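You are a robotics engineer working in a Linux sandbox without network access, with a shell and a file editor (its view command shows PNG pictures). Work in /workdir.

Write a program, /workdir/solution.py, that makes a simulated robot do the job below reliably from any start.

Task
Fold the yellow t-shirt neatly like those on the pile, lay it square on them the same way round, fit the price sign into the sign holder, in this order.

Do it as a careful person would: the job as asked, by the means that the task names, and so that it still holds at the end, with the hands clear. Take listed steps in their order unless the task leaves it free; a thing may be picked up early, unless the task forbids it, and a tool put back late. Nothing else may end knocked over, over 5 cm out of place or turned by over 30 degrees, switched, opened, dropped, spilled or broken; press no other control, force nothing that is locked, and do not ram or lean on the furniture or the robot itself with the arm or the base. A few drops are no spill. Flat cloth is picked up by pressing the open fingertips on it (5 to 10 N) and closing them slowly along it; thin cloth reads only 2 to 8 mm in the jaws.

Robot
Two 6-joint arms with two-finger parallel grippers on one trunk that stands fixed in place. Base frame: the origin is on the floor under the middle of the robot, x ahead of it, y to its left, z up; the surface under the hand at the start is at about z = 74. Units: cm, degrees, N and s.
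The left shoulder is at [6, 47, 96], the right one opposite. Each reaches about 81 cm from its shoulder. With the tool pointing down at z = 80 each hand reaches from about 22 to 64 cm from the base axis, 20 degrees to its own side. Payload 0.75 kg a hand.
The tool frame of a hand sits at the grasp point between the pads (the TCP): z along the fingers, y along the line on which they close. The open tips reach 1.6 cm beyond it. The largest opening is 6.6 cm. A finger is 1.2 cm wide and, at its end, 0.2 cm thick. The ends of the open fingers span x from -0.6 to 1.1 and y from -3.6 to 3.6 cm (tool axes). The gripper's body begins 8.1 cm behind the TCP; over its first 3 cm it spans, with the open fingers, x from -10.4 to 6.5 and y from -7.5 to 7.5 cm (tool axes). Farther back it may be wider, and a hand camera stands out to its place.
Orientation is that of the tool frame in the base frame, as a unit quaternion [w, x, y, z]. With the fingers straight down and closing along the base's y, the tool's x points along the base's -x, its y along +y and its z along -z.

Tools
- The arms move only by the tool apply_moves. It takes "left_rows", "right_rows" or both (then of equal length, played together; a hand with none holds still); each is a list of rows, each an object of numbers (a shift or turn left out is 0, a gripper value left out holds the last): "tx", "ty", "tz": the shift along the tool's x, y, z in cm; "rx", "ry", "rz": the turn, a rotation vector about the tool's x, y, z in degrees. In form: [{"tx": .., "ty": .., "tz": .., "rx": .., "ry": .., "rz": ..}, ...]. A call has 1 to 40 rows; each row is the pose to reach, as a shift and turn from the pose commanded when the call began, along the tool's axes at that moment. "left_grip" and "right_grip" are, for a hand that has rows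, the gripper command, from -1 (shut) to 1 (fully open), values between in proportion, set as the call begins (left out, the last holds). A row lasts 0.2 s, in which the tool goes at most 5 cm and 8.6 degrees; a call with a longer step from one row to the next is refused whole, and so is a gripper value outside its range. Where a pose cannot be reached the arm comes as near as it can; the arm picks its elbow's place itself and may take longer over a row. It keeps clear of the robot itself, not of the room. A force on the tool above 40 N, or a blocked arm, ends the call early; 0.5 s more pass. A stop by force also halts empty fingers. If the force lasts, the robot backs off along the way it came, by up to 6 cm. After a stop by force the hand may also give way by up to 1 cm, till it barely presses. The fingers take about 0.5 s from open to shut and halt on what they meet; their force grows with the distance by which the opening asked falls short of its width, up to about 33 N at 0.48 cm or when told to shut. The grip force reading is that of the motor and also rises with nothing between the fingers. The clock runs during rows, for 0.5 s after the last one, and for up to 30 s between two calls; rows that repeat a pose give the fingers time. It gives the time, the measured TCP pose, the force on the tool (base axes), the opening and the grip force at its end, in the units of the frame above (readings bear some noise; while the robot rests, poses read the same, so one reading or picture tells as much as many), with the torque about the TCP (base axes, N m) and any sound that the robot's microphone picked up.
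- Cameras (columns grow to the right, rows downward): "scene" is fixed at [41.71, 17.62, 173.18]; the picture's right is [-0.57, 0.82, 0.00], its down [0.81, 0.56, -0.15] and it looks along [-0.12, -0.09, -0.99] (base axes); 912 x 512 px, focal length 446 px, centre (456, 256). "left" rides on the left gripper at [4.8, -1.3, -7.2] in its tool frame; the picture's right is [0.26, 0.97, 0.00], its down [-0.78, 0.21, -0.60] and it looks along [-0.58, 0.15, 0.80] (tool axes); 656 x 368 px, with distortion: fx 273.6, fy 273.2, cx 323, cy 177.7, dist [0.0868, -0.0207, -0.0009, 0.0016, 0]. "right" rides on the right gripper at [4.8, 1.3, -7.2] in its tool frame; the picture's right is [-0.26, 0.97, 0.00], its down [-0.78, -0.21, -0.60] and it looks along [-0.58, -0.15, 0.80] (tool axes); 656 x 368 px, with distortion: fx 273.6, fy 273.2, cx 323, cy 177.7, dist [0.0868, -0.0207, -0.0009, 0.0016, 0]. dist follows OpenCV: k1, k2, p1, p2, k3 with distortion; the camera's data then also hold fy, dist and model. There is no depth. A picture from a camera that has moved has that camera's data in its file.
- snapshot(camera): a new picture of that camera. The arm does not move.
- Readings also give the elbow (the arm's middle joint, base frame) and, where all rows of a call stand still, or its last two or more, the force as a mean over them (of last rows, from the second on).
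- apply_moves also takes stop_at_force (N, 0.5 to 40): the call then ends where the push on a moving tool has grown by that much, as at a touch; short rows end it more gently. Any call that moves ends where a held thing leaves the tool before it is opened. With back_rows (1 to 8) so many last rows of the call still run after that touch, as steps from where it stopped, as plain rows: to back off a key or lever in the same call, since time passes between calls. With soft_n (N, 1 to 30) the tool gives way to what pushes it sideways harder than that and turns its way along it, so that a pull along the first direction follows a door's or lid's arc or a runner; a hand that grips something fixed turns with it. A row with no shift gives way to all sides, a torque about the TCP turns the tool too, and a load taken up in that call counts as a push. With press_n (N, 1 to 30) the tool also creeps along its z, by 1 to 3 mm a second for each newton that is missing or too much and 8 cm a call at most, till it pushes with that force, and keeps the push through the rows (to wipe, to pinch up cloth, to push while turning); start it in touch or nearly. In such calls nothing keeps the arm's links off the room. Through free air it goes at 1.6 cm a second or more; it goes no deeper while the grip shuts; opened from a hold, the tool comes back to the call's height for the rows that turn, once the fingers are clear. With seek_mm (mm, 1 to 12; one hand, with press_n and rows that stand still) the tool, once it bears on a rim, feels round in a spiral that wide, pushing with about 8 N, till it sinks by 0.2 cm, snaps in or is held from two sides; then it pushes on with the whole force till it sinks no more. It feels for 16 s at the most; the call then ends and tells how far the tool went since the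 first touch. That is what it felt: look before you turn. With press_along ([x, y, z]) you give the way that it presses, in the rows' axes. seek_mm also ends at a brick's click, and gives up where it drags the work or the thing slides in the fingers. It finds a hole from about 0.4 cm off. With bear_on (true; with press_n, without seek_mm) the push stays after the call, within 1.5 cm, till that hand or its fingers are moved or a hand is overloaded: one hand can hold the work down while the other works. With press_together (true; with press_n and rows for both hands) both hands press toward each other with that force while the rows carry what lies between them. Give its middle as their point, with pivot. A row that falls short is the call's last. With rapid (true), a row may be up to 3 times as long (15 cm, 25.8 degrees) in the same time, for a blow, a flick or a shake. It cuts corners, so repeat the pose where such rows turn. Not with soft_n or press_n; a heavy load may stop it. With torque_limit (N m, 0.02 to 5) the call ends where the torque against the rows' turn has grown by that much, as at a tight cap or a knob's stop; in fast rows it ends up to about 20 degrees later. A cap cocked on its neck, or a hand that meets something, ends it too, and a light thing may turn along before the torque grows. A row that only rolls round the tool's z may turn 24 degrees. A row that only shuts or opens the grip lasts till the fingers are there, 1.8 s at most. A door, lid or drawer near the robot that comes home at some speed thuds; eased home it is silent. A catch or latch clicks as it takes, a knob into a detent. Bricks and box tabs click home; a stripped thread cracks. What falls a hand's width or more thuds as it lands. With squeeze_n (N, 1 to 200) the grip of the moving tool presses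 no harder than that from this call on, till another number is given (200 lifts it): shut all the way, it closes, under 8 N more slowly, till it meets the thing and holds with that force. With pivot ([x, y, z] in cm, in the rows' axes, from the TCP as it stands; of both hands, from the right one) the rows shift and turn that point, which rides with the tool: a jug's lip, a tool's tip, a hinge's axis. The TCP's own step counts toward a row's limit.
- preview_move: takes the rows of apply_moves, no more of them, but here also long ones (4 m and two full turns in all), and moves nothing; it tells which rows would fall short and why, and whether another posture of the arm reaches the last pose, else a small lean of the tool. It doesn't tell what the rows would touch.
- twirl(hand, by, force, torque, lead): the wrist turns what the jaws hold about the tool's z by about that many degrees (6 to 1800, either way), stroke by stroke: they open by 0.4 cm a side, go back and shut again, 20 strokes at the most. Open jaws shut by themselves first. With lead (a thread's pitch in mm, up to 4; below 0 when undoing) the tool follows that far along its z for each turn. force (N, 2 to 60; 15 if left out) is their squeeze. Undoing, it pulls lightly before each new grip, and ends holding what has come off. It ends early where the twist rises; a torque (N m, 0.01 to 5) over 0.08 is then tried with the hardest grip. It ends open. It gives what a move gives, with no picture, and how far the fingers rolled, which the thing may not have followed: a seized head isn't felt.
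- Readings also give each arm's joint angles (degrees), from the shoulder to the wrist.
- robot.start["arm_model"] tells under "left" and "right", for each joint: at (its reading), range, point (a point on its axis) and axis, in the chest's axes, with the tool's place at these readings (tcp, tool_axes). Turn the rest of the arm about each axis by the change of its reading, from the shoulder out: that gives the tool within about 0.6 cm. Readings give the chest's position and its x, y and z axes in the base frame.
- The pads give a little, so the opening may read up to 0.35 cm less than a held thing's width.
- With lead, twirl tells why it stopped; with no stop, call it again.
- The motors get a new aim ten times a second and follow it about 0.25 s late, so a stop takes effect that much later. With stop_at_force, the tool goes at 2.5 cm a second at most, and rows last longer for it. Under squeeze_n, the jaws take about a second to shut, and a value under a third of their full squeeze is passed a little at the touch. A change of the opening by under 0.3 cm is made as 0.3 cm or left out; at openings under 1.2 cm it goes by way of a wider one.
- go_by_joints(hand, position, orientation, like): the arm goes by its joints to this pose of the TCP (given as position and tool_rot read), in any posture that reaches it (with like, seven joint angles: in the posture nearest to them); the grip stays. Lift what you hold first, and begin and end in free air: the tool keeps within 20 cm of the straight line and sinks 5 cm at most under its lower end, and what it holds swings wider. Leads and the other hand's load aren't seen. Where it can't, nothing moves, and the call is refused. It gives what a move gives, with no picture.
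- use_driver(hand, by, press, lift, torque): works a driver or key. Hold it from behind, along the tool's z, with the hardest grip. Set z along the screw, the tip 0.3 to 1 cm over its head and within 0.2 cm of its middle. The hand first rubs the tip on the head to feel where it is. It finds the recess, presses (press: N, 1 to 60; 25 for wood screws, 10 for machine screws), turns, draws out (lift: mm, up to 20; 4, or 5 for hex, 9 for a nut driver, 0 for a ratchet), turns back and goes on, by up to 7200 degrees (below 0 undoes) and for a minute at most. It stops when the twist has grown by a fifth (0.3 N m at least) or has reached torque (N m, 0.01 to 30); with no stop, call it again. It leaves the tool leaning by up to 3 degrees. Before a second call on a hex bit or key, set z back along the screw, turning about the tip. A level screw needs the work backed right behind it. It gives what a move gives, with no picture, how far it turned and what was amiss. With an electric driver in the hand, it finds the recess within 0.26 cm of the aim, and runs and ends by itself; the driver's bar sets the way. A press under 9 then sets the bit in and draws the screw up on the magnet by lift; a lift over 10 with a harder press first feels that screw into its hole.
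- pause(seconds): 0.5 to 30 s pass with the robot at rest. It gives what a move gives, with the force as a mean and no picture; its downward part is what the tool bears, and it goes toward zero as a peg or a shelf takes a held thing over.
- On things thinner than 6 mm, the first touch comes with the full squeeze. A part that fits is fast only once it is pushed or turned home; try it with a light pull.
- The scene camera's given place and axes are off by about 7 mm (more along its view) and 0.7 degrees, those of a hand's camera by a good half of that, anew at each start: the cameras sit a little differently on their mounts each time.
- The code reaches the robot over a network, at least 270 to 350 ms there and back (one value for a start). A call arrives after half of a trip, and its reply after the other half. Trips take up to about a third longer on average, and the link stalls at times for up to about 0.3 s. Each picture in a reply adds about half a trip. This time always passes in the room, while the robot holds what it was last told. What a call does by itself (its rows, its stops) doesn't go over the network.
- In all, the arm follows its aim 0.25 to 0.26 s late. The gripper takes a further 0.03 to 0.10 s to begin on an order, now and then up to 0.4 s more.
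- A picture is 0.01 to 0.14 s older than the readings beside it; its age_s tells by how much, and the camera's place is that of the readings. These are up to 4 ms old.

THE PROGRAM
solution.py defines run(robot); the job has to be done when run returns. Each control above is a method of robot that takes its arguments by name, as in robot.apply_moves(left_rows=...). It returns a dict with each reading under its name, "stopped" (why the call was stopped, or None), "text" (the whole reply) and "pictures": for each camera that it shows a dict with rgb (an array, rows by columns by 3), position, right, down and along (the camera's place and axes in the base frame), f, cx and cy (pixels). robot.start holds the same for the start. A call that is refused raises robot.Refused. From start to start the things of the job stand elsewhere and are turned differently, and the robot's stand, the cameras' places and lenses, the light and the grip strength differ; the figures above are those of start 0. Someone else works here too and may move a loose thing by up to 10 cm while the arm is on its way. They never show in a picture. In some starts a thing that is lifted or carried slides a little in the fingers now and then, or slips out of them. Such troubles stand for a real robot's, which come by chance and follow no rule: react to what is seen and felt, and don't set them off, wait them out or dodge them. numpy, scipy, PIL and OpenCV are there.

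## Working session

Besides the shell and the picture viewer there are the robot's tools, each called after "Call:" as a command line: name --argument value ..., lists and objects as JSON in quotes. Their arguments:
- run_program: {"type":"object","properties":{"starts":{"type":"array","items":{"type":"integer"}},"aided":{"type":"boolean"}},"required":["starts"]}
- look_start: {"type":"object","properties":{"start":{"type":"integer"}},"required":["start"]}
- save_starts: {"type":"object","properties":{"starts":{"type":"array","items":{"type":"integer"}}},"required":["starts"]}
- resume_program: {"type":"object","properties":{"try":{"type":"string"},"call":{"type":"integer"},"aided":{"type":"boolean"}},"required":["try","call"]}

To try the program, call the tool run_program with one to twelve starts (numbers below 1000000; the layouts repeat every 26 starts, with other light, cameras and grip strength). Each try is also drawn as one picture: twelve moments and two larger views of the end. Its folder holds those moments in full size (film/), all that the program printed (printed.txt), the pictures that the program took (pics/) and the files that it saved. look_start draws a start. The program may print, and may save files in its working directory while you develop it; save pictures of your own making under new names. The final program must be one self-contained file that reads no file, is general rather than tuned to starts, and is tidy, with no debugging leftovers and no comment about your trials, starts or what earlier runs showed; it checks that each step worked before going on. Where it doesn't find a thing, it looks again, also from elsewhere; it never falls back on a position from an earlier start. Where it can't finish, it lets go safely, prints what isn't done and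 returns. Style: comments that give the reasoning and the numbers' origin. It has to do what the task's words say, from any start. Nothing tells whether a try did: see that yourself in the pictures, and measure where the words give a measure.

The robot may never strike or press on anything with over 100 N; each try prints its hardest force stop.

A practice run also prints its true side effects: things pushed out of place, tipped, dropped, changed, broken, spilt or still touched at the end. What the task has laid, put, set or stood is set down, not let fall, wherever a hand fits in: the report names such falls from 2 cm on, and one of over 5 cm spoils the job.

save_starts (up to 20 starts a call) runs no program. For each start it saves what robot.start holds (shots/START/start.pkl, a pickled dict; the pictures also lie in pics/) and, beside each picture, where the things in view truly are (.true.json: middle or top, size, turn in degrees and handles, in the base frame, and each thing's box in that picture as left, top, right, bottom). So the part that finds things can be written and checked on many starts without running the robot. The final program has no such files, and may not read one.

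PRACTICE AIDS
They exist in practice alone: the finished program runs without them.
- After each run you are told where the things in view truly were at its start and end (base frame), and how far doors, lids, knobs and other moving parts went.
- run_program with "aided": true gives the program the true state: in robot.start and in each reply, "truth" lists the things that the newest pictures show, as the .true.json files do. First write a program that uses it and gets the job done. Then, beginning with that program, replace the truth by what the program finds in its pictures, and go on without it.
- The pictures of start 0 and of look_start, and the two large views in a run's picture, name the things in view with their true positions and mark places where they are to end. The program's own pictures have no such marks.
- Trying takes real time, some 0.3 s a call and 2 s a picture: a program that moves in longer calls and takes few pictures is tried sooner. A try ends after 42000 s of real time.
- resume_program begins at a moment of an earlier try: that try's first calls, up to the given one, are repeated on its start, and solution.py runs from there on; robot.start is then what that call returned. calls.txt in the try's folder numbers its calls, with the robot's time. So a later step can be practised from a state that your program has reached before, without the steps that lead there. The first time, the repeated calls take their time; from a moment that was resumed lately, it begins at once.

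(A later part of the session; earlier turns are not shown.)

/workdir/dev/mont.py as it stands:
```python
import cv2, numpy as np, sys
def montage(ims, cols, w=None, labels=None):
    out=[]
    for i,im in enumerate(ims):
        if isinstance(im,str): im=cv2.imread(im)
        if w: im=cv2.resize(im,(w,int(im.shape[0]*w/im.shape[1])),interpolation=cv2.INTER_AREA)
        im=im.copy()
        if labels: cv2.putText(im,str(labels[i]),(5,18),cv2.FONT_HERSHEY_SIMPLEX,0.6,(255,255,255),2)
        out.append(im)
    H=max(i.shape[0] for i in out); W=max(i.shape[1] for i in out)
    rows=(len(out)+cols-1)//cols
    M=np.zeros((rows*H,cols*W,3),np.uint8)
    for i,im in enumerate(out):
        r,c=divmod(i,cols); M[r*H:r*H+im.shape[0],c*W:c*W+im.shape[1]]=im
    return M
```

```bash
cd /workdir && sed -n 1,260p src/p5.py
```

```text
# ---------------------------------------------------------------- the job

SIDES = {"left": 1, "right": -1}
HELD = 0.08                     # cloth in the jaws reads 0.2 cm or more, empty jaws 0.03 at most


class Grip(NamedTuple):
    """A pinch of cloth: where, the hand's heading, the jaws' opening, the way to more cloth,
    the least tilt of the hand, and its roll, which lowers the finger on its right."""
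    spot: np.ndarray
    heading: float
    jaws: float
    inward: np.ndarray
    tilt: float = 0.0
    roll: float = 0.0


class Job:
    def __init__(self, robot):
        self.robot, self.arms = robot, Arms(robot)
        self.camera_error = ()
        self.room = self.home = self.last_view = None
        self.heap_moved = False
        self.taken_at = {}          # for each hand that holds something, the pose it took it in

    # ------------------------------------------------------------ looking

    def picture(self, camera):
        return self.robot.snapshot(camera=camera)["pictures"][camera]

    def scene(self):
        return View(self.picture("scene"), *self.camera_error)

    def hand_view(self, hand):
        picture = self.picture(hand)
        (read, read_turn), (true, true_turn) = self.arms.reading(hand), self.arms.pose(hand)
        turn, lens = true_turn * read_turn.inv(), np.array(picture["position"]) - read
        return View(picture, true + turn.apply(lens) - read - lens, turn)

    def views(self, *spots):
        """The scene with the hands out of it; then, if more is asked for, each spot from a hand."""
        self.arms.park()
        self.last_view = self.scene()
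        yield self.last_view
        for spot in spots:
            hand = min(HANDS, key=lambda hand: distance(hand, spot))
            # The camera sees past the fingers best some 20 cm ahead of a hand held this high.
            out = way(bearing(hand, spot)) * max(distance(hand, spot) - 20, 24)
            self.arms.go(hand, radial(hand, at(SHOULDER[hand] + out, 112), 10), jaws=6.6, hold=2)
            view = self.hand_view(hand)
            self.arms.park()
            yield view

    def search(self, finder, *spots):
        return next((found for found in map(finder, self.views(*spots)) if found is not None), None)

    def find(self, what, finder, *spots):
        found = self.search(finder, *spots)
        if found is None:
            raise Trouble(f"the {what} is not to be seen")
        return found

    def disturbed(self):
        """Whether there now is cloth where the last look showed bare table: someone has moved it."""
        bare = ndimage.binary_erosion(Chart.of(self.last_view, "table", TABLE) > 0.5, iterations=3)
        view = self.scene()
        # The darkest sides of the arms may take on any hue.
        area = np.sum(bare & (Chart.of(view, "cloth", TABLE) > 0.5) & (Chart.of(view, "light", TABLE) > -0.5)) * Chart.STEP ** 2
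        log('DISTURBED', area)  #DEV
        return area > 12

    def calibrate(self):
        """Show the shut fingertips to the scene camera, to make arms and camera agree."""
        arms, picture = self.arms, self.picture("scene")
        empty, sightings = View(picture), []
        # Wrists bent down and up by turns, which tells the forearm's error from the waist's.
        for count, (z, dx, dy, least) in enumerate([(104, 8, 10, 30), (104, -4, 10, 30), (94, -4, 10, 85), (94, 8, 10, 85),
                                                    (98, 2, 14, 85), (108, 2, 7, 60)]):
            if count >= 4 and all(sum(seen[0] == hand for seen in sightings) >= 3 for hand in HANDS):
                break
            axis = empty.axes[2]
            middle = np.clip(empty.position + axis * (z - empty.position[2]) / axis[2], (36, -6, z), (46, 12, z))
            poses = {}
            for hand, side in SIDES.items():
                point = middle + vec(dx, dy * side, 0)
                # Seen from less than 60 degrees off its length, the gripper hides its fingertips.
                tilts = [tilt for tilt in range(least, 90, 5)
                         if aim(bearing(hand, point), tilt).apply(UP) @ unit(point - empty.position) < 0.5]
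                poses[hand] = leaned(hand, point, aim(bearing(hand, point), min(tilts, default=90)))
            arms.move({hand: [pose] for hand, pose in poses.items()}, dict.fromkeys(HANDS, 0), hold=2)
            view = self.scene()
            for hand in HANDS:
                point, turn = arms.reading(hand)
                tip = point + TIP * turn.apply(UP)
                offset = fingertip_offset(view, empty, tip, turn.apply(UP))
                if offset is not None:
                    sightings.append((hand, (point, turn), view.project(tip + offset)))
        self.camera_error, errors = fit_errors(picture, sightings)
        log('CAL', len(sightings), self.camera_error[0], self.camera_error[1].as_rotvec(degrees=True), *errors.values())  #DEV
        for hand in HANDS:
            arms.set_errors(hand, errors[hand])

    def survey(self):
        """Find the holder, the sign and the pile, and map the table."""
        self.arms.park()
        self.calibrate()
        ahead = [vec(x, y, 0) for x in (40, 60) for y in (-15, 15)]
        holder = self.find("sign holder", find_holder, *ahead)
        sign = self.find("sign", lambda view: find_sign(view, holder), holder(-10), holder(-10, -12), holder(10))
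        self.home = self.find("pile", find_pile, *ahead[::-1])
        self.room = Room(self.last_view, holder, sign, self.home)
        log('SURVEY', holder, sign, self.home, 'edge', self.room.edge)  #DEV

    def check_things(self):
        """Note where pile and sign are in the last view, in case someone has moved them."""
        room, view = self.room, self.last_view
        room.sign, pile = find_sign(view, room.holder) or room.sign, find_pile(view, room.pile)
        if pile and not pile.near(room.pile, 1.5, 8):
            log('PILE MOVED', room.pile, pile)  #DEV
            self.home = Place(self.home.origin + pile.origin - room.pile.origin,
                              self.home.heading + pile.heading - room.pile.heading)
            room.pile = pile

    def hover(self, points):
        """Bring the hands over these points. False if things were moved since the last look."""
        self.arms.move({hand: [radial(hand, at(point, 93))] for hand, point in points.items()})
        return not self.disturbed()

    def look_again(self):
        next(self.views())
        self.check_things()

    # ------------------------------------------------------------ the pile

    def drag(self, hand, start, shift, turn, jaws):
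        """Press the open fingertips on something and draw it along by friction, turning it."""
        arms, heading = self.arms, bearing(hand, start + shift / 2)
        steps = [(start + shift * share, heading + turn * (share - 0.5)) for share in np.linspace(0, 1, 7)]
        tilt = next((tilt for tilt in range(10, 47, 3) if all(posture(hand, *touching(*step, tilt))[0] > 1 for step in steps)), 47)
        poses = [touching(*step, tilt) for step in steps]
        arms.touch_down({hand: poses[0]}, {hand: jaws})
        arms.press(hand, 8)
        off = arms.aimed[hand][0] - poses[0][0]
        arms.go(hand, *[(point + off, rotation) for point, rotation in poses[1:]], step=1, hold=1, **arms.pressing(hand, 8))
        arms.lift([hand], 8)

    def bring_pile(self):
        """Draw the pile to where both hands reach it."""
        room = self.room
        for count in range(6):
            cost, stroke = room.plan(self.home)
            log('PLAN', cost, stroke)  #DEV
            if stroke is None:
                return
            if self.hover({stroke.hand: stroke.start}):
                self.drag(stroke.hand, at(stroke.start, PILE_TOP), stroke.shift, stroke.pile.heading - room.pile.heading, 6.6)
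                room.pile = self.find("pile", lambda view: find_pile(view, stroke.pile), stroke.pile.origin)
                log('PILE want', stroke.pile, 'got', room.pile, room.lay_cost(room.pile.origin, room.pile.heading))  #DEV
                if room.lay_cost(room.pile.origin, room.pile.heading) < 2.5 + 1.5 * count and room.return_cost(self.home) < 10:
                    return
            else:
                self.look_again()
        raise Trouble("the pile does not come within reach")

    def return_pile(self):
        """Push the pile home by its lowest shirt; pressing on top would only shift the new one."""
        arms, room = self.arms, self.room
        if self.home.near(room.pile, *MAY_STAY):
            return
        rim = room.pile.to_base(Likeness.POINTS)
        stack = self.find("pile", lambda view: Likeness(view, room.pile) if view.sees(rim).mean() > 0.55 else None, room.pile.origin)
        for _ in range(8):
            stroke = None if self.home.near(room.pile, *MAY_STAY) else room.push_home(self.home)
            if stroke is None:
                break
            log('PUSH', stroke)  #DEV
            hand, along = stroke.hand, unit(stroke.shift)
            length = np.linalg.norm(stroke.shift) + 0.5      # the soft arm ends about that short
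            points = [at(stroke.start + along * s, TABLE + 1.3) for s in (*np.linspace(-RUN_UP, length, 5), length - 2.5)]
            poses = [touching(point, *level(hand, point, stroke.heading, 25)) for point in points]
            if self.hover({hand: points[0]}):
                arms.go(hand, leaned(hand, poses[0][0] + UP * 9, poses[0][1]), jaws=0)
                arms.go(hand, (poses[0][0] + UP * 7 - at(arms.lag(hand), 0), poses[0][1]))
                arms.go(hand, (arms.aimed[hand][0] - UP * 7, poses[0][1]), step=2)
                lag = arms.lag(hand)
                arms.go(hand, *[(point - lag, turn) for point, turn in poses], step=1)
                arms.lift([hand], 10)
            room.pile = self.find("pile", lambda view: stack.find(view, stroke.pile), stroke.pile.origin)
            log('PILE want', stroke.pile, 'got', room.pile, 'home', self.home)  #DEV
        if not self.home.near(room.pile, 4.5, 28):
            raise Trouble("the pile cannot be pushed home")

    # ------------------------------------------------------------ the shirt

    def find_shirt(self):
        """The points that the loose shirt covers, from a view that shows all of it."""
        def whole(view):
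            cloth = loose_cloth(view, self.room.pile)
            return cloth if cloth is not None and whole_in_view(view, cloth) else None

        self.look_again()
        part = loose_cloth(self.last_view, self.room.pile)
        if part is not None and whole_in_view(self.last_view, part):
            return part
        spots = [] if part is None else [part.mean(0)]
        return self.find("shirt", whole, *spots, vec(52, 35, 0), vec(42, 22, 0), vec(60, 20, 0))

    def slide_heap(self, middle, spots, goal):
        """Slide the heap by its top till the right sleeve's spot is at the goal, the other left of it."""
        arms = self.arms
        turn = Rot.from_euler("z", wrap(80 - heading_of(spots["left"] - spots["right"])), degrees=True)
        point, lean = radial("left", at(middle, TABLE + 2.6))
        arms.go("left", (point + UP * 6, lean), (point, lean), jaws=6.6, step=3)
        arms.set_jaws({"left": 0})
        end = leaned("left", at(goal + turn.apply(middle - spots["right"]), TABLE + 3.5), turn * aim(bearing("left", point)))
        for _ in range(3):                        # the loose folds give, which the robot reports as a loss
            if arms.go("left", end, step=3):
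                break
        arms.set_jaws({"left": 4.3})
        arms.lift(["left"], 14)

    def tow(self, spot, goal):
        """Draw a sleeve's end over the table with the left hand."""
        self.pinch({"left": Grip(spot, bearing("left", spot), 4, -way(bearing("left", spot)))})
        turn = self.arms.aimed["left"][1]
        self.carry({"left": [leaned("left", at(point, TABLE + 3.5), turn) for point in (spot, goal)]}, step=2)
        self.release(["left"], 3)

    def place_heap(self, pile):
        """Get the heap clear of a pile at that place, and both sleeves' ends within reach. Gives these."""
        for count in range(5):
            cloth = self.find_shirt()
            # As first found, the right cuff stands open, and its top seems to stick out farthest.
            room, (right, left) = self.room.with_things(pile=pile), sleeve_ends(cloth, 0 if self.heap_moved else -25)
            spots = {"right": right + 1.5 * unit(left - right), "left": left + 2.2 * unit(right - left)}
            spare, goal = min(room.pinch_room(hand, spot) for hand, spot in spots.items()), room.heap_place()
            miss = np.linalg.norm(spots["right"] - goal)
            log('HEAP', len(cloth) / 16, cloth.mean(0), *spots.values(), spare, room.to_pile(cloth).min(), goal)  #DEV
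            spots = self.cheat(spots, cloth)  #DEV
            if (spare > -0.7 * count and room.to_pile(cloth).min() > -count) or miss < 2:
                return spots
            if self.heap_moved and room.pinch_room("left", spots["right"]) > -2 and miss < 16:
                if self.hover({"left": spots["right"]}):
                    self.tow(spots["right"], goal)
            elif self.hover({"left": cloth.mean(0)}):
                self.slide_heap(cloth.mean(0), spots, goal)
                self.heap_moved = True
        raise Trouble("the shirt's sleeves do not come within reach")

    def pinch(self, grips):
        """Press the open fingertips on the cloth and shut them along it, hand after hand.
        Gives the headings that the hands came to have."""
        arms, headings = self.arms, {}
        for _ in range(3):
            poses = {}
            for hand, grip in grips.items():
                spot = at(grip.spot, self.room.height(grip.spot) + 0.3)
                headings[hand], tilt = level(hand, spot, grip.heading, grip.tilt)
```

```bash
cd /workdir && sed -n 260,480p src/p5.py; cat src/dev.py dev/e26.py
```

```text
                headings[hand], tilt = level(hand, spot, grip.heading, grip.tilt)
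                poses[hand] = swung(touching(spot, headings[hand], tilt), spot, way(headings[hand]), grip.roll)
            arms.touch_down(poses, {hand: grip.jaws for hand, grip in grips.items()})
            for hand in grips:
                arms.press(hand, 6)
                if grips[hand].roll: self.picture(hand)  #DEV
                arms.set_jaws({hand: 1.3}, **arms.pressing(hand, 6))
                self.shut_on_cloth(hand)
            self.taken_at.update(poses)
            # After a miss the fingers try again farther in.
            grips = {hand: grip._replace(spot=grip.spot + 1.2 * grip.inward)
                     for hand, grip in grips.items() if arms.opening(hand) < HELD}
            if not grips:
                return headings
            arms.set_jaws({hand: grip.jaws for hand, grip in grips.items()})
        raise Trouble("the fingers get no hold of the cloth")

    def shut_on_cloth(self, hand):
        """Jaws that meet cloth slowly halt at a few newtons; eased and shut anew, they grip fully."""
        arms = self.arms
        point, turn = arms.aimed[hand]
        arms.play({hand: [(point - 0.3 * UP, turn)]}, {hand: 0})
        out = [(arms.opening(hand), arms.reply[hand + "_grip_force"])]  #DEV
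        for ease in (0.1, 0.1, 0.3):
            if arms.reply[hand + "_grip_force"] > 14:
                break
            arms.set_jaws({hand: arms.opening(hand) + ease})
            arms.set_jaws({hand: 0})
            out.append((arms.opening(hand), arms.reply[hand + "_grip_force"]))  #DEV
        log('GRIP', hand, out)  #DEV

    def check_hold(self, hands=HANDS):
        if any(self.arms.opening(hand) < HELD for hand in hands):
            raise Trouble("the shirt slipped from the fingers")

    def carry(self, routes, **options):
        """Move the hands with the cloth in them."""
        self.arms.move(routes, **options)
        self.check_hold(routes)
        # The soft arms trail by up to 5 cm.
        if any(np.linalg.norm(self.arms.pose(hand)[0] - poses[-1][0]) > 7 for hand, poses in routes.items()):
            raise Trouble("the arms do not get through with the shirt")

    def lead(self, stages, pose):
        """Carry cloth through stages, each a point for each hand's fingertips. What a hand misses
        at one stage is made up for at the next, so that both keep level with each other."""
        arms, extra = self.arms, dict.fromkeys(HANDS, 0)
        for stage in stages:
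            self.carry({hand: [pose(hand, point + extra[hand])] for hand, point in stage.items()}, step=2.5)
            extra = {hand: np.clip(extra[hand] + point - arms.tip(hand), -3.5, 3.5) for hand, point in stage.items()}
            log('   miss', *[arms.tip(hand) - point for hand, point in stage.items()])  #DEV

    def release(self, hands, jaws):
        self.arms.set_jaws(dict.fromkeys(hands, jaws))
        self.arms.lift(hands, 9, step=3)
        self.taken_at.clear()

    def let_go(self):
        """Put whatever is held back where it was taken, and clear the hands."""
        arms = self.arms
        held = {hand: pose for hand, pose in self.taken_at.items()
                if arms.opening(hand) > HELD and arms.reply[hand + "_grip_force"] > 2}
        if held:
            arms.move({hand: [leaned(hand, at(point, max(arms.pose(hand)[0][2], point[2] + 5)), turn)]
                       for hand, (point, turn) in held.items()}, step=3)
            arms.move({hand: [(point + UP, turn)] for hand, (point, turn) in held.items()}, step=2, stop_at_force=15)
            self.release(list(held), 6.6)
        arms.park()

    def spread(self):
        """Hang the shirt by its sleeves' ends, shake it out and lay it down face up."""
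        arms, room = self.arms, self.room
        for _ in range(4):
            spots = self.place_heap(room.pile)
            if self.hover(spots):
                break
        across = unit(spots["left"] - spots["right"])
        self.pinch({hand: Grip(spots[hand], heading_of(across), 4, -side * across) for hand, side in SIDES.items()})
        # The heap's bulk lies on the shoulders, and would wrap round them if they were lifted
        # straight up. Drawn ahead, low and taut, they come out from under it. The right hand has
        # to clear the pile.
        line = Place(spots["left"], -12)
        span = np.linalg.norm(spots["left"] - spots["right"])
        self.carry({"left": [carrying("left", line(ahead, 0, z), 15) for ahead, z in ((1, 79), (8, 82), (18, 88), (18, 96))],
                    "right": [carrying("right", line(ahead, -width, z), 15)
                              for ahead, width, z in ((1, span, 87), (8, span / 2 + 18, 89), (18, 42, 91), (18, 43, 96))]}, step=3)
        _, hem = room.flat_place()
        log('FLAT PLAN', hem)  #DEV
        middle = Place(hem(*SPREAD_FROM), hem.heading)

        def routes(*path):
            points = {hand: [middle(ahead, SLEEVE * side, z) for ahead, z in path] for hand, side in SIDES.items()}
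            return {hand: [carrying(hand, at(point, max(point[2], room.height(point, 3) + 4)), 15) for point in points[hand]]
                    for hand in HANDS}

        self.carry(routes((12, 117)))
        arms.play(routes(*[(ahead, 117) for ahead in (16, 18, 14, 9, 6, 10, 15, 18, 14, 10, 7, 5, 4, 3)]), rapid=True)
        self.carry(routes((0, 115)), hold=5)
        self.hang(middle, 'first')  #DEV
        # The hem hangs 26 to 33 cm under the hands. It has to land early in either case, for cloth
        # that is still slack at the end falls back over the chest in a roll.
        self.carry(routes((-3, 109), (-1.5, 106), (1.5, 99.5), (9, 94), (26, 83), (29.5, 80)), step=3)
        self.scene()  #DEV
        self.release(HANDS, 4)
        return Place(hem(HALF), hem.heading)

    def double(self, line):
        """Lift the shirt by its side seams, at that line across it, and lay it down doubled."""
        arms, room = self.arms, self.room
        for _ in range(5):
            line = self.search(lambda view: find_flat(view, line), line(-10))
            if line is None:
                raise Trouble("the shirt does not lie spread out")
            self.check_things()
            spots = {hand: line(0, SEAM * side) for hand, side in SIDES.items()}
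            beyond = distance("right", spots["right"]) - 70
            if beyond > 2:
                shift = -line.left * (beyond + 1)
                if self.hover({"left": spots["right"]}):
                    self.tow(spots["right"], spots["right"] + shift)
                    line = Place(line.origin + shift, line.heading)
            elif self.hover(spots):
                break
        headings = self.pinch({hand: Grip(spots[hand], line.heading + 90, 3.5, -side * line.left) for hand, side in SIDES.items()})
        fold = Place(room.pile(*DOUBLED), room.pile.heading)
        log('DOUBLED PLAN', fold)  #DEV

        def pose(hand, point, place=fold):
            # The hands turn with the shirt, lest they curl its sides.
            return carrying(hand, point, 35, headings[hand] + place.heading - line.heading - bearing(hand, point))

        def stages(place, *path):
            # The left side comes down beside the pile.
            return [{hand: place(along, SEAM * side, PILE_TOP + z - 2.5 * (hand == "left")) for hand, side in SIDES.items()}
                    for along, z in path]

        # Both halves must hang free, although a rising arm trails by 5 cm.
        self.carry({hand: [pose(hand, stage[hand], line) for stage in stages(line, (3, 11), (6, 34))] for hand in HANDS}, step=3.5)
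        self.carry({hand: [pose(hand, point)] for hand, point in stages(fold, (TRAIL, 32))[0].items()}, step=3.5, hold=3)
        # The last stretch is level, and the open fingers stroke the fold flat as they leave it.
        self.lead(stages(fold, (TRAIL, 26), (TRAIL, 20), (TRAIL - 6, 16), (12, 9.5), (5.5, 4), (3, 2.3), (0.8, 1.8)), pose)
        self.scene()  #DEV
        arms.set_jaws(dict.fromkeys(HANDS, 2.5))
        arms.move({hand: [(point - 3.5 * fold.ahead + UP, turn)] for hand, (point, turn) in arms.aimed.items()}, step=1.5)
        self.release(HANDS, 2.5)
        return fold

    def has_hem(self, fold):
        """Raise the right hand in an arc about the left one. If it holds the hem as well as the
        shoulder, that draws the hem's left corner in, and bare table shows where it lay."""
        arms = self.arms
        point, turn = arms.aimed["right"]
        corner = fold.to_base(combinations(np.arange(17, 25, 0.25), np.arange(9, 20, 0.25), [TABLE]))
        corner = corner[self.last_view.sample("cloth", corner) > 0.5]
        self.carry({"right": [leaned("right", point + UP * z - fold.ahead * back, turn) for z, back in ((5, 0.5), (10, 2))]}, step=2.5)
        bared = np.sum(self.scene().sample("table", corner) > 0.5) / 16
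        log('HEM', len(corner) / 16, bared, arms.opening("right"), arms.pose("right")[0] - point)  #DEV
        # Where the corner is out of view, the thickness tells: the shoulder alone reads 0.33 at most.
        if bared > 3 if len(corner) > 400 else arms.opening("right") > 0.35:
            return True
        self.carry({"right": [(point + UP * z - fold.ahead * back, turn) for z, back in ((4, 0.5), (0.6, 0))]}, step=2)
        return False

    def lay(self, fold):
        """Hang the doubled shirt from its right crease and lay it on the pile in a Z."""
        arms, pile = self.arms, self.room.pile
        for _ in range(4):
            fold = self.search(lambda view: find_doubled(view, fold), fold(11))
            if fold is None:
                raise Trouble("the shirt does not lie neatly doubled")
            # The left hand's fingers would slide off the pile's end.
            near = max(NEAR_PINCH, -9.7 - pile.to_own(fold.origin)[0])
            spots = {"right": fold(FAR_PINCH, -CREASE), "left": fold(near, -CREASE)}
            if self.hover(spots):
                break
        # The jaws close across the crease, which forms it. Fingers that both rest on the top sheets
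        # leave the hem behind; so the right hand is turned and rolled till one bears on the hem.
        far = Grip(spots["right"], fold.heading + 30, 6.6, -fold.ahead, 35, 5)
        far = far._replace(spot=far.spot - fold.ahead * self.spoil)  #DEV
        headings = self.pinch({"right": far, "left": Grip(spots["left"], fold.heading - 15, 4, fold.ahead, 45)})
        along = {hand: fold.to_own(arms.tip(hand))[0] for hand in HANDS}
        log('HELD AT', *[fold.to_own(self.arms.tip(hand)) for hand in HANDS])  #DEV
        for ahead, left in ((0.5, -0.7), (-0.9, -1.2), (1.2, -1)):
            if self.has_hem(fold):
                break
            arms.set_jaws({"right": far.jaws})
            headings.update(self.pinch({"right": far._replace(spot=fold(FAR_PINCH + ahead, left - CREASE))}))
            along["right"] = fold.to_own(arms.tip("right"))[0]

        def pose(hand, point):
            # A hand that twisted would pleat the cloth.
            return carrying(hand, point, 35 if hand == "right" else 50, headings[hand] - bearing(hand, point))

        def stages(*path):
            # The fold's end hangs lower than the collar's, which the left hand makes up for.
            return [{hand: pile(along[hand] - 11.4, left, PILE_TOP + z + (hand == "left") * min(z / 6, 2.2)) for hand in HANDS}
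                    for left, z in path]

        self.carry({hand: [pose(hand, fold(along[hand], -CREASE, PILE_TOP + 13))] for hand in HANDS}, step=2.5, hold=1)
        self.carry({hand: [pose(hand, stage[hand]) for stage in stages((-1, 25), (-5.8, 40))] for hand in HANDS}, step=3.5, hold=2)
        # The left sleeve and flap go down leftward, the front back over them, the right flap under it.
        self.lead(stages((-5.8, 36), (-5.8, 31.5), (-2.6, 27), (1.7, 22.7), (6.2, 18.2), (10.2, 13.2), (10.2, 13.2),
                         (7.5, 12), (3.5, 9.5), (-3, 4.8), (-5.3, 2.9), (-5.3, 2.9)), pose)
        self.release(HANDS, 2.5)

    def fold_shirt(self):
        room = self.room
        cost, stroke = room.plan(self.home)
        if room.with_things(sign=room.sign_aside()).plan(self.home)[0] < cost - 4:
            self.stand_sign(room.sign_aside(), self.pick_sign()[1])
            cost, stroke = room.plan(self.home)
        if stroke:
            self.place_heap(stroke.pile)
        self.bring_pile()
        self.lay(self.double(self.spread()))
        state(self, 'laid', room.pile)  #DEV
        self.inspect()  #DEV
        if not self.search(lambda view: packet_is_neat(view, room.pile) or None, room.pile.origin):
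            raise Trouble("the shirt does not lie neatly folded and square on the pile")

import time, pickle, sys
_F=open('log.txt','w'); _T0=time.time(); _N=[0]
def log(*a): print(*[np.round(x,2) if isinstance(x,(np.ndarray,float)) else x for x in a],file=_F,flush=True)
Place.__repr__=lambda s:'(%.1f %.1f h%.1f)'%(s.origin[0],s.origin[1],s.heading)
def _note(s,hands):
    L=s.reply; f=sys._getframe(1)
    while isinstance(f.f_locals.get('self'),Arms) and f.f_code.co_name not in('park',): f=f.f_back
    extra=[l[:150] for l in L['text'].split('\n') if l and not l.startswith(('clock','left_','right_','chest','stops so far')) and 'joints allow' not in l]
    log(f"[{_N[0]} {f.f_code.co_name} t={L['clock']} w={time.time()-_T0:.0f}]",' | '.join(f"{h[0]} {np.round(L[h+'_position'],1)} e{np.round(s.lag(h),1)} F{np.round(L[h+'_ft_force']).astype(int)} o{L[h+'_opening']} g{L[h+'_grip_force']} q{np.round(L[h+'_joint angles'][3:]).astype(int)}" for h in hands),extra or '')
Arms.note=_note
def balls(q): return np.array([(0,0,.8,q[0]),(0,0,-2,q[1]),(0,0,-5,q[2])]+[(0,y,-q[3],q[4]) for y in np.linspace(-q[5],q[5],5)]+[(-q[6],y,-q[7],q[8]) for y in(-1,1)]+[(-5,0,-11,q[9]),(q[10],0,-q[11],q[12])]+[(0,0,-z,q[13]) for z in(13,16,19,22)])
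BS=[balls([.8,1.5,2.2,9.5,2,5.5,8.2,8.5,2.5,2,4.5,9,2,3.]),balls([0.8,1.2,2.1,8.4,1.5,5.1,8.4,11.,1.2,1.9,4.2,9.,1.7,4.9])]
def gap(a,b):
    return min((np.linalg.norm((a[0]+a[1].apply(B[:,:3]))[:,None]-(b[0]+b[1].apply(B[:,:3])),axis=-1)-B[:,3][:,None]-B[:,3]).min() for B in BS)
_play=Arms.play
def play(self,rows,*a,**k):
    for h,p in rows.items():
        m=min(posture(h,*q)[0] for q in p)
        if m<0: log('   REACH',_N[0]+1,h,round(m,1))
    n=len(next(iter(rows.values()))); g=[gap(*[rows[h][i] if h in rows else self.aimed[h] for h in HANDS]) for i in range(0,n,2)]
    if min(g)<1: log('   GAP',_N[0]+1,round(min(g),1),int(np.argmin(g))*2,n)
    return _play(self,rows,*a,**k)
Arms.play=play
TRUTH={}
class Spy:
    def __init__(s,r): s.r=r; s.start=r.start; s.Refused=r.Refused; s.keep(r.start); s.saved=[]; s.last=r.start
    def keep(s,res):
        T={}
        for t in res.get('truth') or []: T.setdefault(t['name'],[]).append(t)
        TRUTH.update(T); return T
    def __getattr__(s,k):
        def f(**a):
            res=getattr(s.r,k)(**a); _N[0]+=1
            if 'left_position' in res: s.last=res
            if k=='snapshot':
                T=s.keep(res); s.saved.append({'n':_N[0],'camera':a['camera'],'truth':T,**{q:v for q,v in s.last.items() if q not in('pictures','truth','text')}}); pickle.dump(s.saved,open('snaps.pkl','wb'))
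                log('  snap',_N[0],a['camera'],*([('own',t['own_corners'],t['neck'],t['top_z']) for t in T.get('yellow t-shirt',[])] if a['camera']=='scene' else [(t['centre'],t['yaw'],t['tilt']) for t in T.get('price sign',[])]),*[(t['centre'][:2],t['yaw']+90) for t in T.get('folded yellow t-shirt',[])])
            return res
        return f
_run=run
def run(robot):
    try: main(Spy(robot))
    except Exception as e:
        import traceback; log(traceback.format_exc()); print('EXC',repr(e)[:200])
def cheat(self,spots,cloth):
    t=TRUTH.get('yellow t-shirt')
    if t:
        o=np.array(t[0]['own_corners'])*vec(1,1,0); log('TIPS %.1f %.1f'%(np.linalg.norm(spots['right']-o[2]),np.linalg.norm(spots['left']-o[3])))
    return spots
Job.cheat=cheat
def rel(P):
    t=TRUTH.get('yellow t-shirt')
    if not t: return
    t=t[0]; c=P.to_own(np.array(t['corners']))[:,:2]; c=c[np.argsort(np.arctan2(c[:,1],c[:,0]))]
    log('   REL',P.to_own(np.array(t['own_corners']+[t['neck']]))[:,:2].ravel().round(1).tolist(),c.ravel().round(1).tolist(),t['top_z'])
def state(j,tag,P=None):
    v=next(j.views()); log('STATE',tag,TRUTH.get('yellow t-shirt',[0])[0])
    if P: rel(P)
    return v

def hang(self,middle,tag):
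    a=self.arms; self.scene(); t=TRUTH['yellow t-shirt'][0]
    c=(a.tip('left')+a.tip('right'))/2; P=Place(c,middle.heading); q=P.to_own(np.array(t['own_corners']+[t['neck']]))-UP*c[2]
    log('HANG',tag,'lag %.1f'%((a.lag('left')-a.lag('right'))@middle.left),' '.join('%d,%d,%d'%tuple(np.round(x)) for x in q))
Job.hang=hang
def inspect(self):
    P=self.room.pile
    for h in HANDS:
        self.arms.go(h,radial(h,at(P.origin-way(bearing(h,P.origin))*21,90),30),jaws=6.6,hold=2); self.picture(h); log('SIDE',h); self.arms.park()
Job.inspect=inspect
Job.spoil=property(lambda s:2.5*(int(abs(s.home.heading)*100)%4==0))
def main(robot):
    f=Job.survey
    def survey(s): f(s); log('MODE',s.spoil); J.append(s)
    J=[]; Job.survey=survey
    _run(robot); state(J[0],'end',J[0].room.pile)
```

```bash
cd /workdir && cat > final.sh <<'EOF'
#!/bin/sh
cd /workdir; cat src/p1.py src/p2.py src/p3.py src/p4.py src/p5.py src/p6.py | grep -v '#DEV' > ${1:-solution.py}
EOF
chmod +x final.sh; ./final.sh /tmp/final.py; python3 -m pyflakes /tmp/final.py 2>&1 | head; wc /tmp/final.py
for s in 53 55 77 70 73 65 54 61 64 66 68 71; do echo "== $s"; grep -E "^(MODE|HEM|PACKET|HANG|TROUBLE|HELD AT|DOUBLED \(|   REL|TIPS)" runs/035_start$s/log.txt | cut -c1-220; done
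```

```text
python3.13: No module named pyflakes
 1699 10891 89270 /tmp/final.py
== 53
MODE 2.5
TIPS 0.9 0.5
TIPS 1.4 0.8
TIPS 1.4 0.8
HANG first lag -1.7 -1,18,-27 -2,-11,-26 -1,-22,0 0,22,-3 1,3,-6
DOUBLED (44.9 -2.7 h6.8) (42.7 -5.0 h6.8) [-2.47 -2.02] 3.24 1.0 0.65522325
HELD AT [ 5.68 -7.93 77.95] [17.73 -8.02 78.93]
HEM 30.25 13.75 0.5 [-2.47 -0.12  6.8 ]
   REL [11.8, 5.2, 5.7, 3.9, -0.2, 3.1, -2.1, -1.0, 11.0, 1.3] [-7.4, -7.4, 9.3, -5.9, 12.0, 10.1, -7.2, 10.1] 83.2
PACKET [1.5  0.14] 6.68 0.6684954 0.9
   REL [11.8, 5.2, 5.7, 3.9, -0.2, 3.1, -2.1, -1.0, 11.0, 1.3] [-7.4, -7.4, 9.3, -5.9, 12.0, 10.1, -7.2, 10.1] 83.2
== 55
MODE 0.0
TIPS 0.6 1.7
TIPS 0.4 0.8
TIPS 0.4 0.8
HANG first lag -0.8 -1,20,-26 -3,-9,-26 -1,-21,1 0,22,-2 1,3,-9
DOUBLED (42.6 -6.8 h8.7) (42.0 -6.6 h8.7) [-0.56  0.31] -5.21 1.0 0.6548259
HELD AT [ 2.95 -7.88 79.23] [20.02 -7.68 78.88]
HEM 17.5 1.06 0.29 [-2.24 -0.51  6.52]
HEM 17.5 2.94 0.4 [-2.31 -0.47  6.41]
   REL [6.4, -1.6, 8.8, -5.7, -2.4, 3.8, 0.1, -0.6, 9.0, -0.6] [-10.3, -7.3, 9.9, -7.4, 9.1, 8.3, -11.3, 8.0] 83.4
PACKET [ 0.9  -0.32] -5.65 0.3815408 0.3
   REL [6.4, -1.8, 8.6, -5.9, -2.4, 3.8, -0.0, -0.7, 8.9, -0.8] [-10.4, -7.3, 9.7, -7.6, 9.1, 8.1, -11.3, 8.0] 83.4
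== 77
MODE 0.0
TIPS 0.5 0.6
TIPS 1.0 0.5
TIPS 1.0 0.5
HANG first lag -0.2 -1,15,-29 -4,-14,-27 -1,-23,2 1,22,0 1,2,-6
DOUBLED (47.4 -3.9 h6.6) (45.9 -2.3 h6.6) [-1.34  1.78] 5.6 1.0 0.6688804
HELD AT [ 3.49 -7.98 78.88] [19.92 -7.37 78.57]
HEM 9.25 1.19 0.41 [-2.11 -0.64  5.95]
   REL [7.7, 3.7, 9.9, -6.5, 2.9, 0.4, -4.2, -0.8, 9.5, 0.8] [-8.1, -8.9, 9.1, -9.7, 9.0, 9.6, -12.8, 9.1] 83.0
PACKET [0.43 0.1 ] 8.29 0.69252115 1.08
   REL [7.9, 3.9, 10.0, -6.5, 3.1, 0.5, -4.0, -0.6, 9.7, 0.9] [-7.9, -8.9, 10.2, -8.7, 9.1, 9.7, -12.7, 9.1] 83.0
== 70
MODE 0.0
TIPS 0.4 0.6
TIPS 0.6 1.7
TIPS 1.2 1.8
TIPS 1.2 1.7
HANG first lag -0.1 -2,11,-33 -2,-18,-29 -1,-22,1 2,23,-1 -1,-1,-10
DOUBLED (47.9 -0.9 h-11.1) (47.0 -1.2 h-11.1) [-0.78 -0.48] -2.51 1.0 0.7175202
HELD AT [ 2.72 -7.64 78.9 ] [19.56 -7.03 79.  ]
HEM 22.69 8.88 0.49 [-2.11 -0.16  5.96]
   REL [8.7, 1.1, 9.1, -3.7, -1.9, 3.1, -0.8, -1.7, 8.3, -0.3] [-10.9, -7.7, 9.9, -7.3, 8.7, 8.9, -11.9, 5.6] 82.6
PACKET [ 0.18 -1.52] -1.65 0.3729234 0.46
   REL [8.6, 1.5, 9.2, -3.2, -2.0, 3.2, -0.9, -1.7, 8.2, 0.0] [-10.8, -7.9, 10.0, -7.0, 8.5, 9.2, -12.1, 5.3] 82.6
== 73
MODE 0.0
TIPS 2.2 1.1
TIPS 0.8 0.5
TIPS 0.6 0.5
HANG first lag -0.0 -1,14,-31 -4,-16,-29 -1,-23,1 0,22,-2 0,-2,-11
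DOUBLED (44.8 -3.1 h-6.7) (44.5 -1.3 h-6.7) [-0.48  1.82] 2.89 1.0 0.6132781
HELD AT [ 2.33 -8.05 78.92] [19.74 -7.31 78.69]
HEM 19.94 6.88 0.43 [-2.3  -0.01  6.15]
   REL [4.6, -0.3, 7.2, -4.6, 2.0, 3.8, -1.1, -1.3, 8.9, 0.2] [-10.9, -7.2, 8.7, -7.3, 7.5, 8.0, -13.6, 6.4] 81.8
PACKET [ 0.47 -0.13] 7.12 0.54905945 1.43
   REL [4.8, -0.2, 7.3, -4.3, 2.1, 4.0, -0.9, -1.1, 9.1, 0.4] [-10.7, -7.1, 8.9, -7.1, 7.6, 8.2, -13.4, 6.4] 81.8
== 65
MODE 0.0
TIPS 1.4 1.0
TIPS 0.3 1.0
TIPS 0.3 1.0
HANG first lag -0.2 1,16,-30 -2,-13,-29 -1,-22,0 1,23,-1 2,1,-9
DOUBLED (45.5 -0.3 h-10.9) (43.9 -0.4 h-10.9) [-1.55 -0.42] -4.7 1.0 0.7293851
HELD AT [ 3.32 -7.76 79.54] [19.43 -6.97 79.27]
HEM 27.44 6.75 0.43 [-2.03  0.12  6.36]
   REL [7.2, -1.1, 9.9, -4.1, -0.0, 4.2, 1.7, -1.1, 9.3, -0.5] [-10.3, -6.5, 10.4, -7.4, 9.1, 8.5, -11.3, 6.2] 83.2
PACKET [-0.03 -1.23] -1.27 0.54521316 0.33
   REL [7.2, -0.9, 10.0, -3.8, -0.2, 4.3, 1.8, -0.9, 9.4, -0.2] [-10.2, -6.7, 10.6, -7.1, 9.0, 8.7, -11.4, 6.1] 83.2
== 54
MODE 0.0
TIPS 0.6 0.9
TIPS 0.4 0.7
TIPS 0.4 0.7
TROUBLE the arms do not get through with the shirt
   REL [-11.1, 58.5, -6.5, 38.6, -12.3, 30.8, -13.5, 53.7, -11.0, 43.6] [-6.6, 60.2, -3.8, 30.4, -17.6, 54.7, -13.8, 27.7] 81.1
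== 61
MODE 0.0
TIPS 0.6 0.6
TIPS 0.9 0.7
TIPS 0.9 0.7
HANG first lag 0.1 0,14,-31 -2,-14,-28 -1,-22,1 1,22,0 3,0,-9
DOUBLED (47.2 -4.7 h6.6) (44.8 -3.3 h6.6) [-2.19  1.64] 5.04 1.0 0.6635403
HELD AT [ 4.42 -7.67 78.88] [20.14 -7.62 78.7 ]
HEM 27.12 4.69 0.35 [-2.23 -0.49  6.35]
   REL [9.1, 4.1, 10.3, -7.1, 2.3, 1.8, -1.4, -0.9, 9.9, 1.4] [-6.7, -9.1, 10.0, -9.2, 8.4, 10.2, -11.2, 8.3] 82.3
PACKET [-0.13  0.6 ] 6.25 0.5960493 1.2
   REL [9.1, 4.1, 10.3, -7.1, 2.3, 1.8, -1.4, -0.9, 9.9, 1.4] [-6.7, -9.1, 10.0, -9.2, 8.4, 10.2, -11.2, 8.3] 82.3
== 64
MODE 0.0
TIPS 0.7 0.7
TIPS 1.1 0.9
TIPS 1.1 0.9
HANG first lag -0.1 0,17,-29 -1,-13,-29 -1,-23,0 1,22,1 2,1,-9
DOUBLED (44.7 -3.4 h8.5) (42.5 -2.1 h8.5) [-2.    1.58] 2.69 1.0 0.6930608
HELD AT [ 3.91 -7.86 79.05] [20.07 -7.85 78.68]
HEM 11.56 1.56 0.34 [-2.25 -0.6   6.08]
HEM 11.56 3.19 0.67 [-2.25 -0.7   6.21]
   REL [8.8, 1.4, 7.9, -7.6, 2.5, 0.1, -2.9, -1.0, 9.1, 1.3] [-8.9, -9.3, 11.4, -6.9, 9.9, 8.3, -12.5, 7.0] 82.5
PACKET [-1.07 -0.44] 7.11 0.64526415 0.87
   REL [8.8, 1.5, 7.9, -7.6, 2.5, 0.2, -2.9, -0.9, 9.1, 1.4] [-9.0, -9.1, 11.4, -6.9, 9.9, 8.4, -12.5, 7.1] 82.5
== 66
MODE 0.0
TIPS 0.6 0.8
TIPS 0.7 1.0
TIPS 0.9 1.0
HANG first lag -0.1 0,14,-30 -3,-15,-27 -1,-23,1 1,22,-2 5,0,-6
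DOUBLED (49.0 -3.9 h-0.6) (48.9 -0.8 h-0.6) [-0.12  3.11] -2.05 1.0 0.5052019
HELD AT [ 2.35 -7.95 79.11] [20.11 -7.64 78.47]
HEM 13.12 1.0 0.4 [-2.29 -0.07  5.79]
   REL [6.1, 5.0, 8.3, -4.5, 2.7, 2.4, -1.0, -1.4, 8.9, 1.7] [-10.8, -6.3, 9.7, -7.2, 6.6, 10.0, -14.1, 7.7] 82.9
PACKET [-1.29  1.23] 10.5 0.472944 2.0
   REL [6.3, 5.2, 8.5, -4.3, 2.7, 2.5, -0.7, -1.3, 9.0, 1.9] [-10.5, -6.3, 9.8, -6.9, 6.6, 10.2, -14.1, 7.8] 82.8
== 68
MODE 0.0
TIPS 0.3 0.8
TIPS 0.3 0.9
TIPS 0.1 0.9
HANG first lag 0.5 1,15,-31 -1,-14,-28 -1,-22,0 -1,20,-4 3,1,-9
DOUBLED (42.9 -1.0 h0.4) (41.4 -0.7 h0.4) [-1.51  0.29] 3.49 1.0 0.73357296
HELD AT [ 3.23 -8.02 79.33] [20.04 -7.68 79.13]
HEM 30.19 6.81 0.29 [-2.37 -0.04  6.35]
   REL [8.9, 4.0, 11.2, -3.6, 1.5, 2.9, -5.5, 1.0, 6.3, 3.1] [-10.8, -5.6, 10.7, -8.1, 7.9, 9.8, -11.8, 9.2] 82.3
PACKET [-2.67  1.3 ] 14.0 0.55234647 1.41
PACKET [-2.09  1.31] 7.35 0.6691698 1.21
   REL [8.9, 4.0, 11.2, -3.6, 1.5, 2.9, -5.5, 1.0, 6.3, 3.1] [-10.8, -5.6, 10.7, -8.1, 7.9, 9.8, -11.8, 9.2] 82.3
== 71
MODE 0.0
TIPS 0.4 1.1
TIPS 0.3 0.8
TIPS 0.3 1.0
HANG first lag 0.2 1,16,-31 0,-13,-29 0,-22,0 1,22,-1 4,2,-9
DOUBLED (45.7 -5.5 h5.8) (45.0 -3.3 h5.8) [-0.49  2.24] 1.63 1.0 0.68579596
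HELD AT [ 2.16 -8.18 79.24] [20.13 -7.68 79.29]
HEM 9.19 5.06 0.4 [-2.28 -0.35  5.92]
   REL [5.6, 2.4, 9.9, -3.1, 1.4, 2.6, -4.3, -1.1, 8.6, 0.8] [-10.9, -5.7, 9.2, -7.4, 7.1, 9.6, -13.2, 9.3] 81.7
PACKET [-1.4  0.5] 4.08 0.6597184 1.72
   REL [5.6, 2.2, 9.8, -3.3, 1.4, 2.4, -4.5, -1.2, 8.6, 0.6] [-11.0, -5.8, 9.0, -7.6, 7.1, 9.4, -13.2, 9.5] 81.7
```

```bash
cd /workdir && python3 dev/pk.py 035 "53 55 77 70 73 65 61 64 66 68 71" "^STATE laid" 10 6; cat dev/pk.py
```

```text
"""pk.py run "starts" [pattern] [scale]: bare pile and packet in the pile's frame, calibrated camera"""
import sys,glob,re,json,numpy as np,cv2; sys.path.insert(0,'/workdir/dev')
from mont import montage
src=''.join(open(f'/workdir/src/p{i}.py').read() for i in(1,2,3)); log=lambda *a:None; exec(src)
def load(f):
    p=json.load(open(f[:-4]+'.json')); p['rgb']=cv2.imread(f)[...,::-1].copy(); return p
def nums(s): return [float(x) for x in re.findall(r'-?\d+\.?\d*(?:e[-+]?\d+)?',s)]
def shots(d):
    fs=sorted(glob.glob(d+'/pics/*_scene.png')); lines=open(d+'/log.txt').read().split('\n')
    cnt=np.cumsum([bool(re.match(r'  snap \d+ scene',l)) for l in lines]); off=len(fs)-1-cnt[-1]
    c=nums(next(l for l in lines if l.startswith('CAL'))); err=(np.array(c[1:4]),Rot.from_rotvec(c[4:7],degrees=True))
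    def get(pat,k=0,dd=0):
        hits=[i for i,l in enumerate(lines) if re.search(pat,l)]
        if not hits or k>=len(hits): return None
        p=load(fs[cnt[hits[k]]+off+dd]); v=View(p,*err); v.rgb=p['rgb']; return v
    return lines,get
def rect(v,P,z,s,R=(16,16)):
    g=np.stack(np.meshgrid(np.arange(R[0],-R[0],-1/s),np.arange(R[1],-R[1],-1/s),z,indexing='ij'),-1)[:,:,0]
    uv=v.project(P.to_base(g)).astype(np.float32); im=cv2.remap(v.rgb,uv[...,0],uv[...,1],cv2.INTER_CUBIC)[...,::-1].copy()
    for m,c in((0,(255,255,255)),(2.5,(0,0,255))):
        cv2.rectangle(im,(int((R[1]-9.45-m)*s),int((R[0]-11.45-m)*s)),(int((R[1]+9.45+m)*s),int((R[0]+11.45+m)*s)),c,1)
    return im
def pile_of(lines):
    l=next(l for l in lines if l.startswith('DOUBLED PLAN')); x,y,h=nums(l); F=Place(vec(x,y,0),h); return Place(F(-DOUBLED[0],-DOUBLED[1]),h)
if __name__=='__main__':
    run=sys.argv[1]; pat=sys.argv[3] if len(sys.argv)>3 else '^STATE laid'; s=float(sys.argv[4]) if len(sys.argv)>4 else 11; L=[]
    for n in sys.argv[2].split():
        lines,get=shots(f'/workdir/runs/{run}_start{n}')
        try: P=pile_of(lines)
        except StopIteration: continue
        for p in pat.split(';'):
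            v=get(p)
            if v: L.append((rect(v,P,77.5 if 'FLAT' in p else 79.8,s,(16,23 if 'DOUBLED' in p else 16)),n))
    cv2.imwrite('/workdir/view/a.jpg',montage([a for a,_ in L],int(sys.argv[5]) if len(sys.argv)>5 else 6,None,[b for _,b in L]))
```

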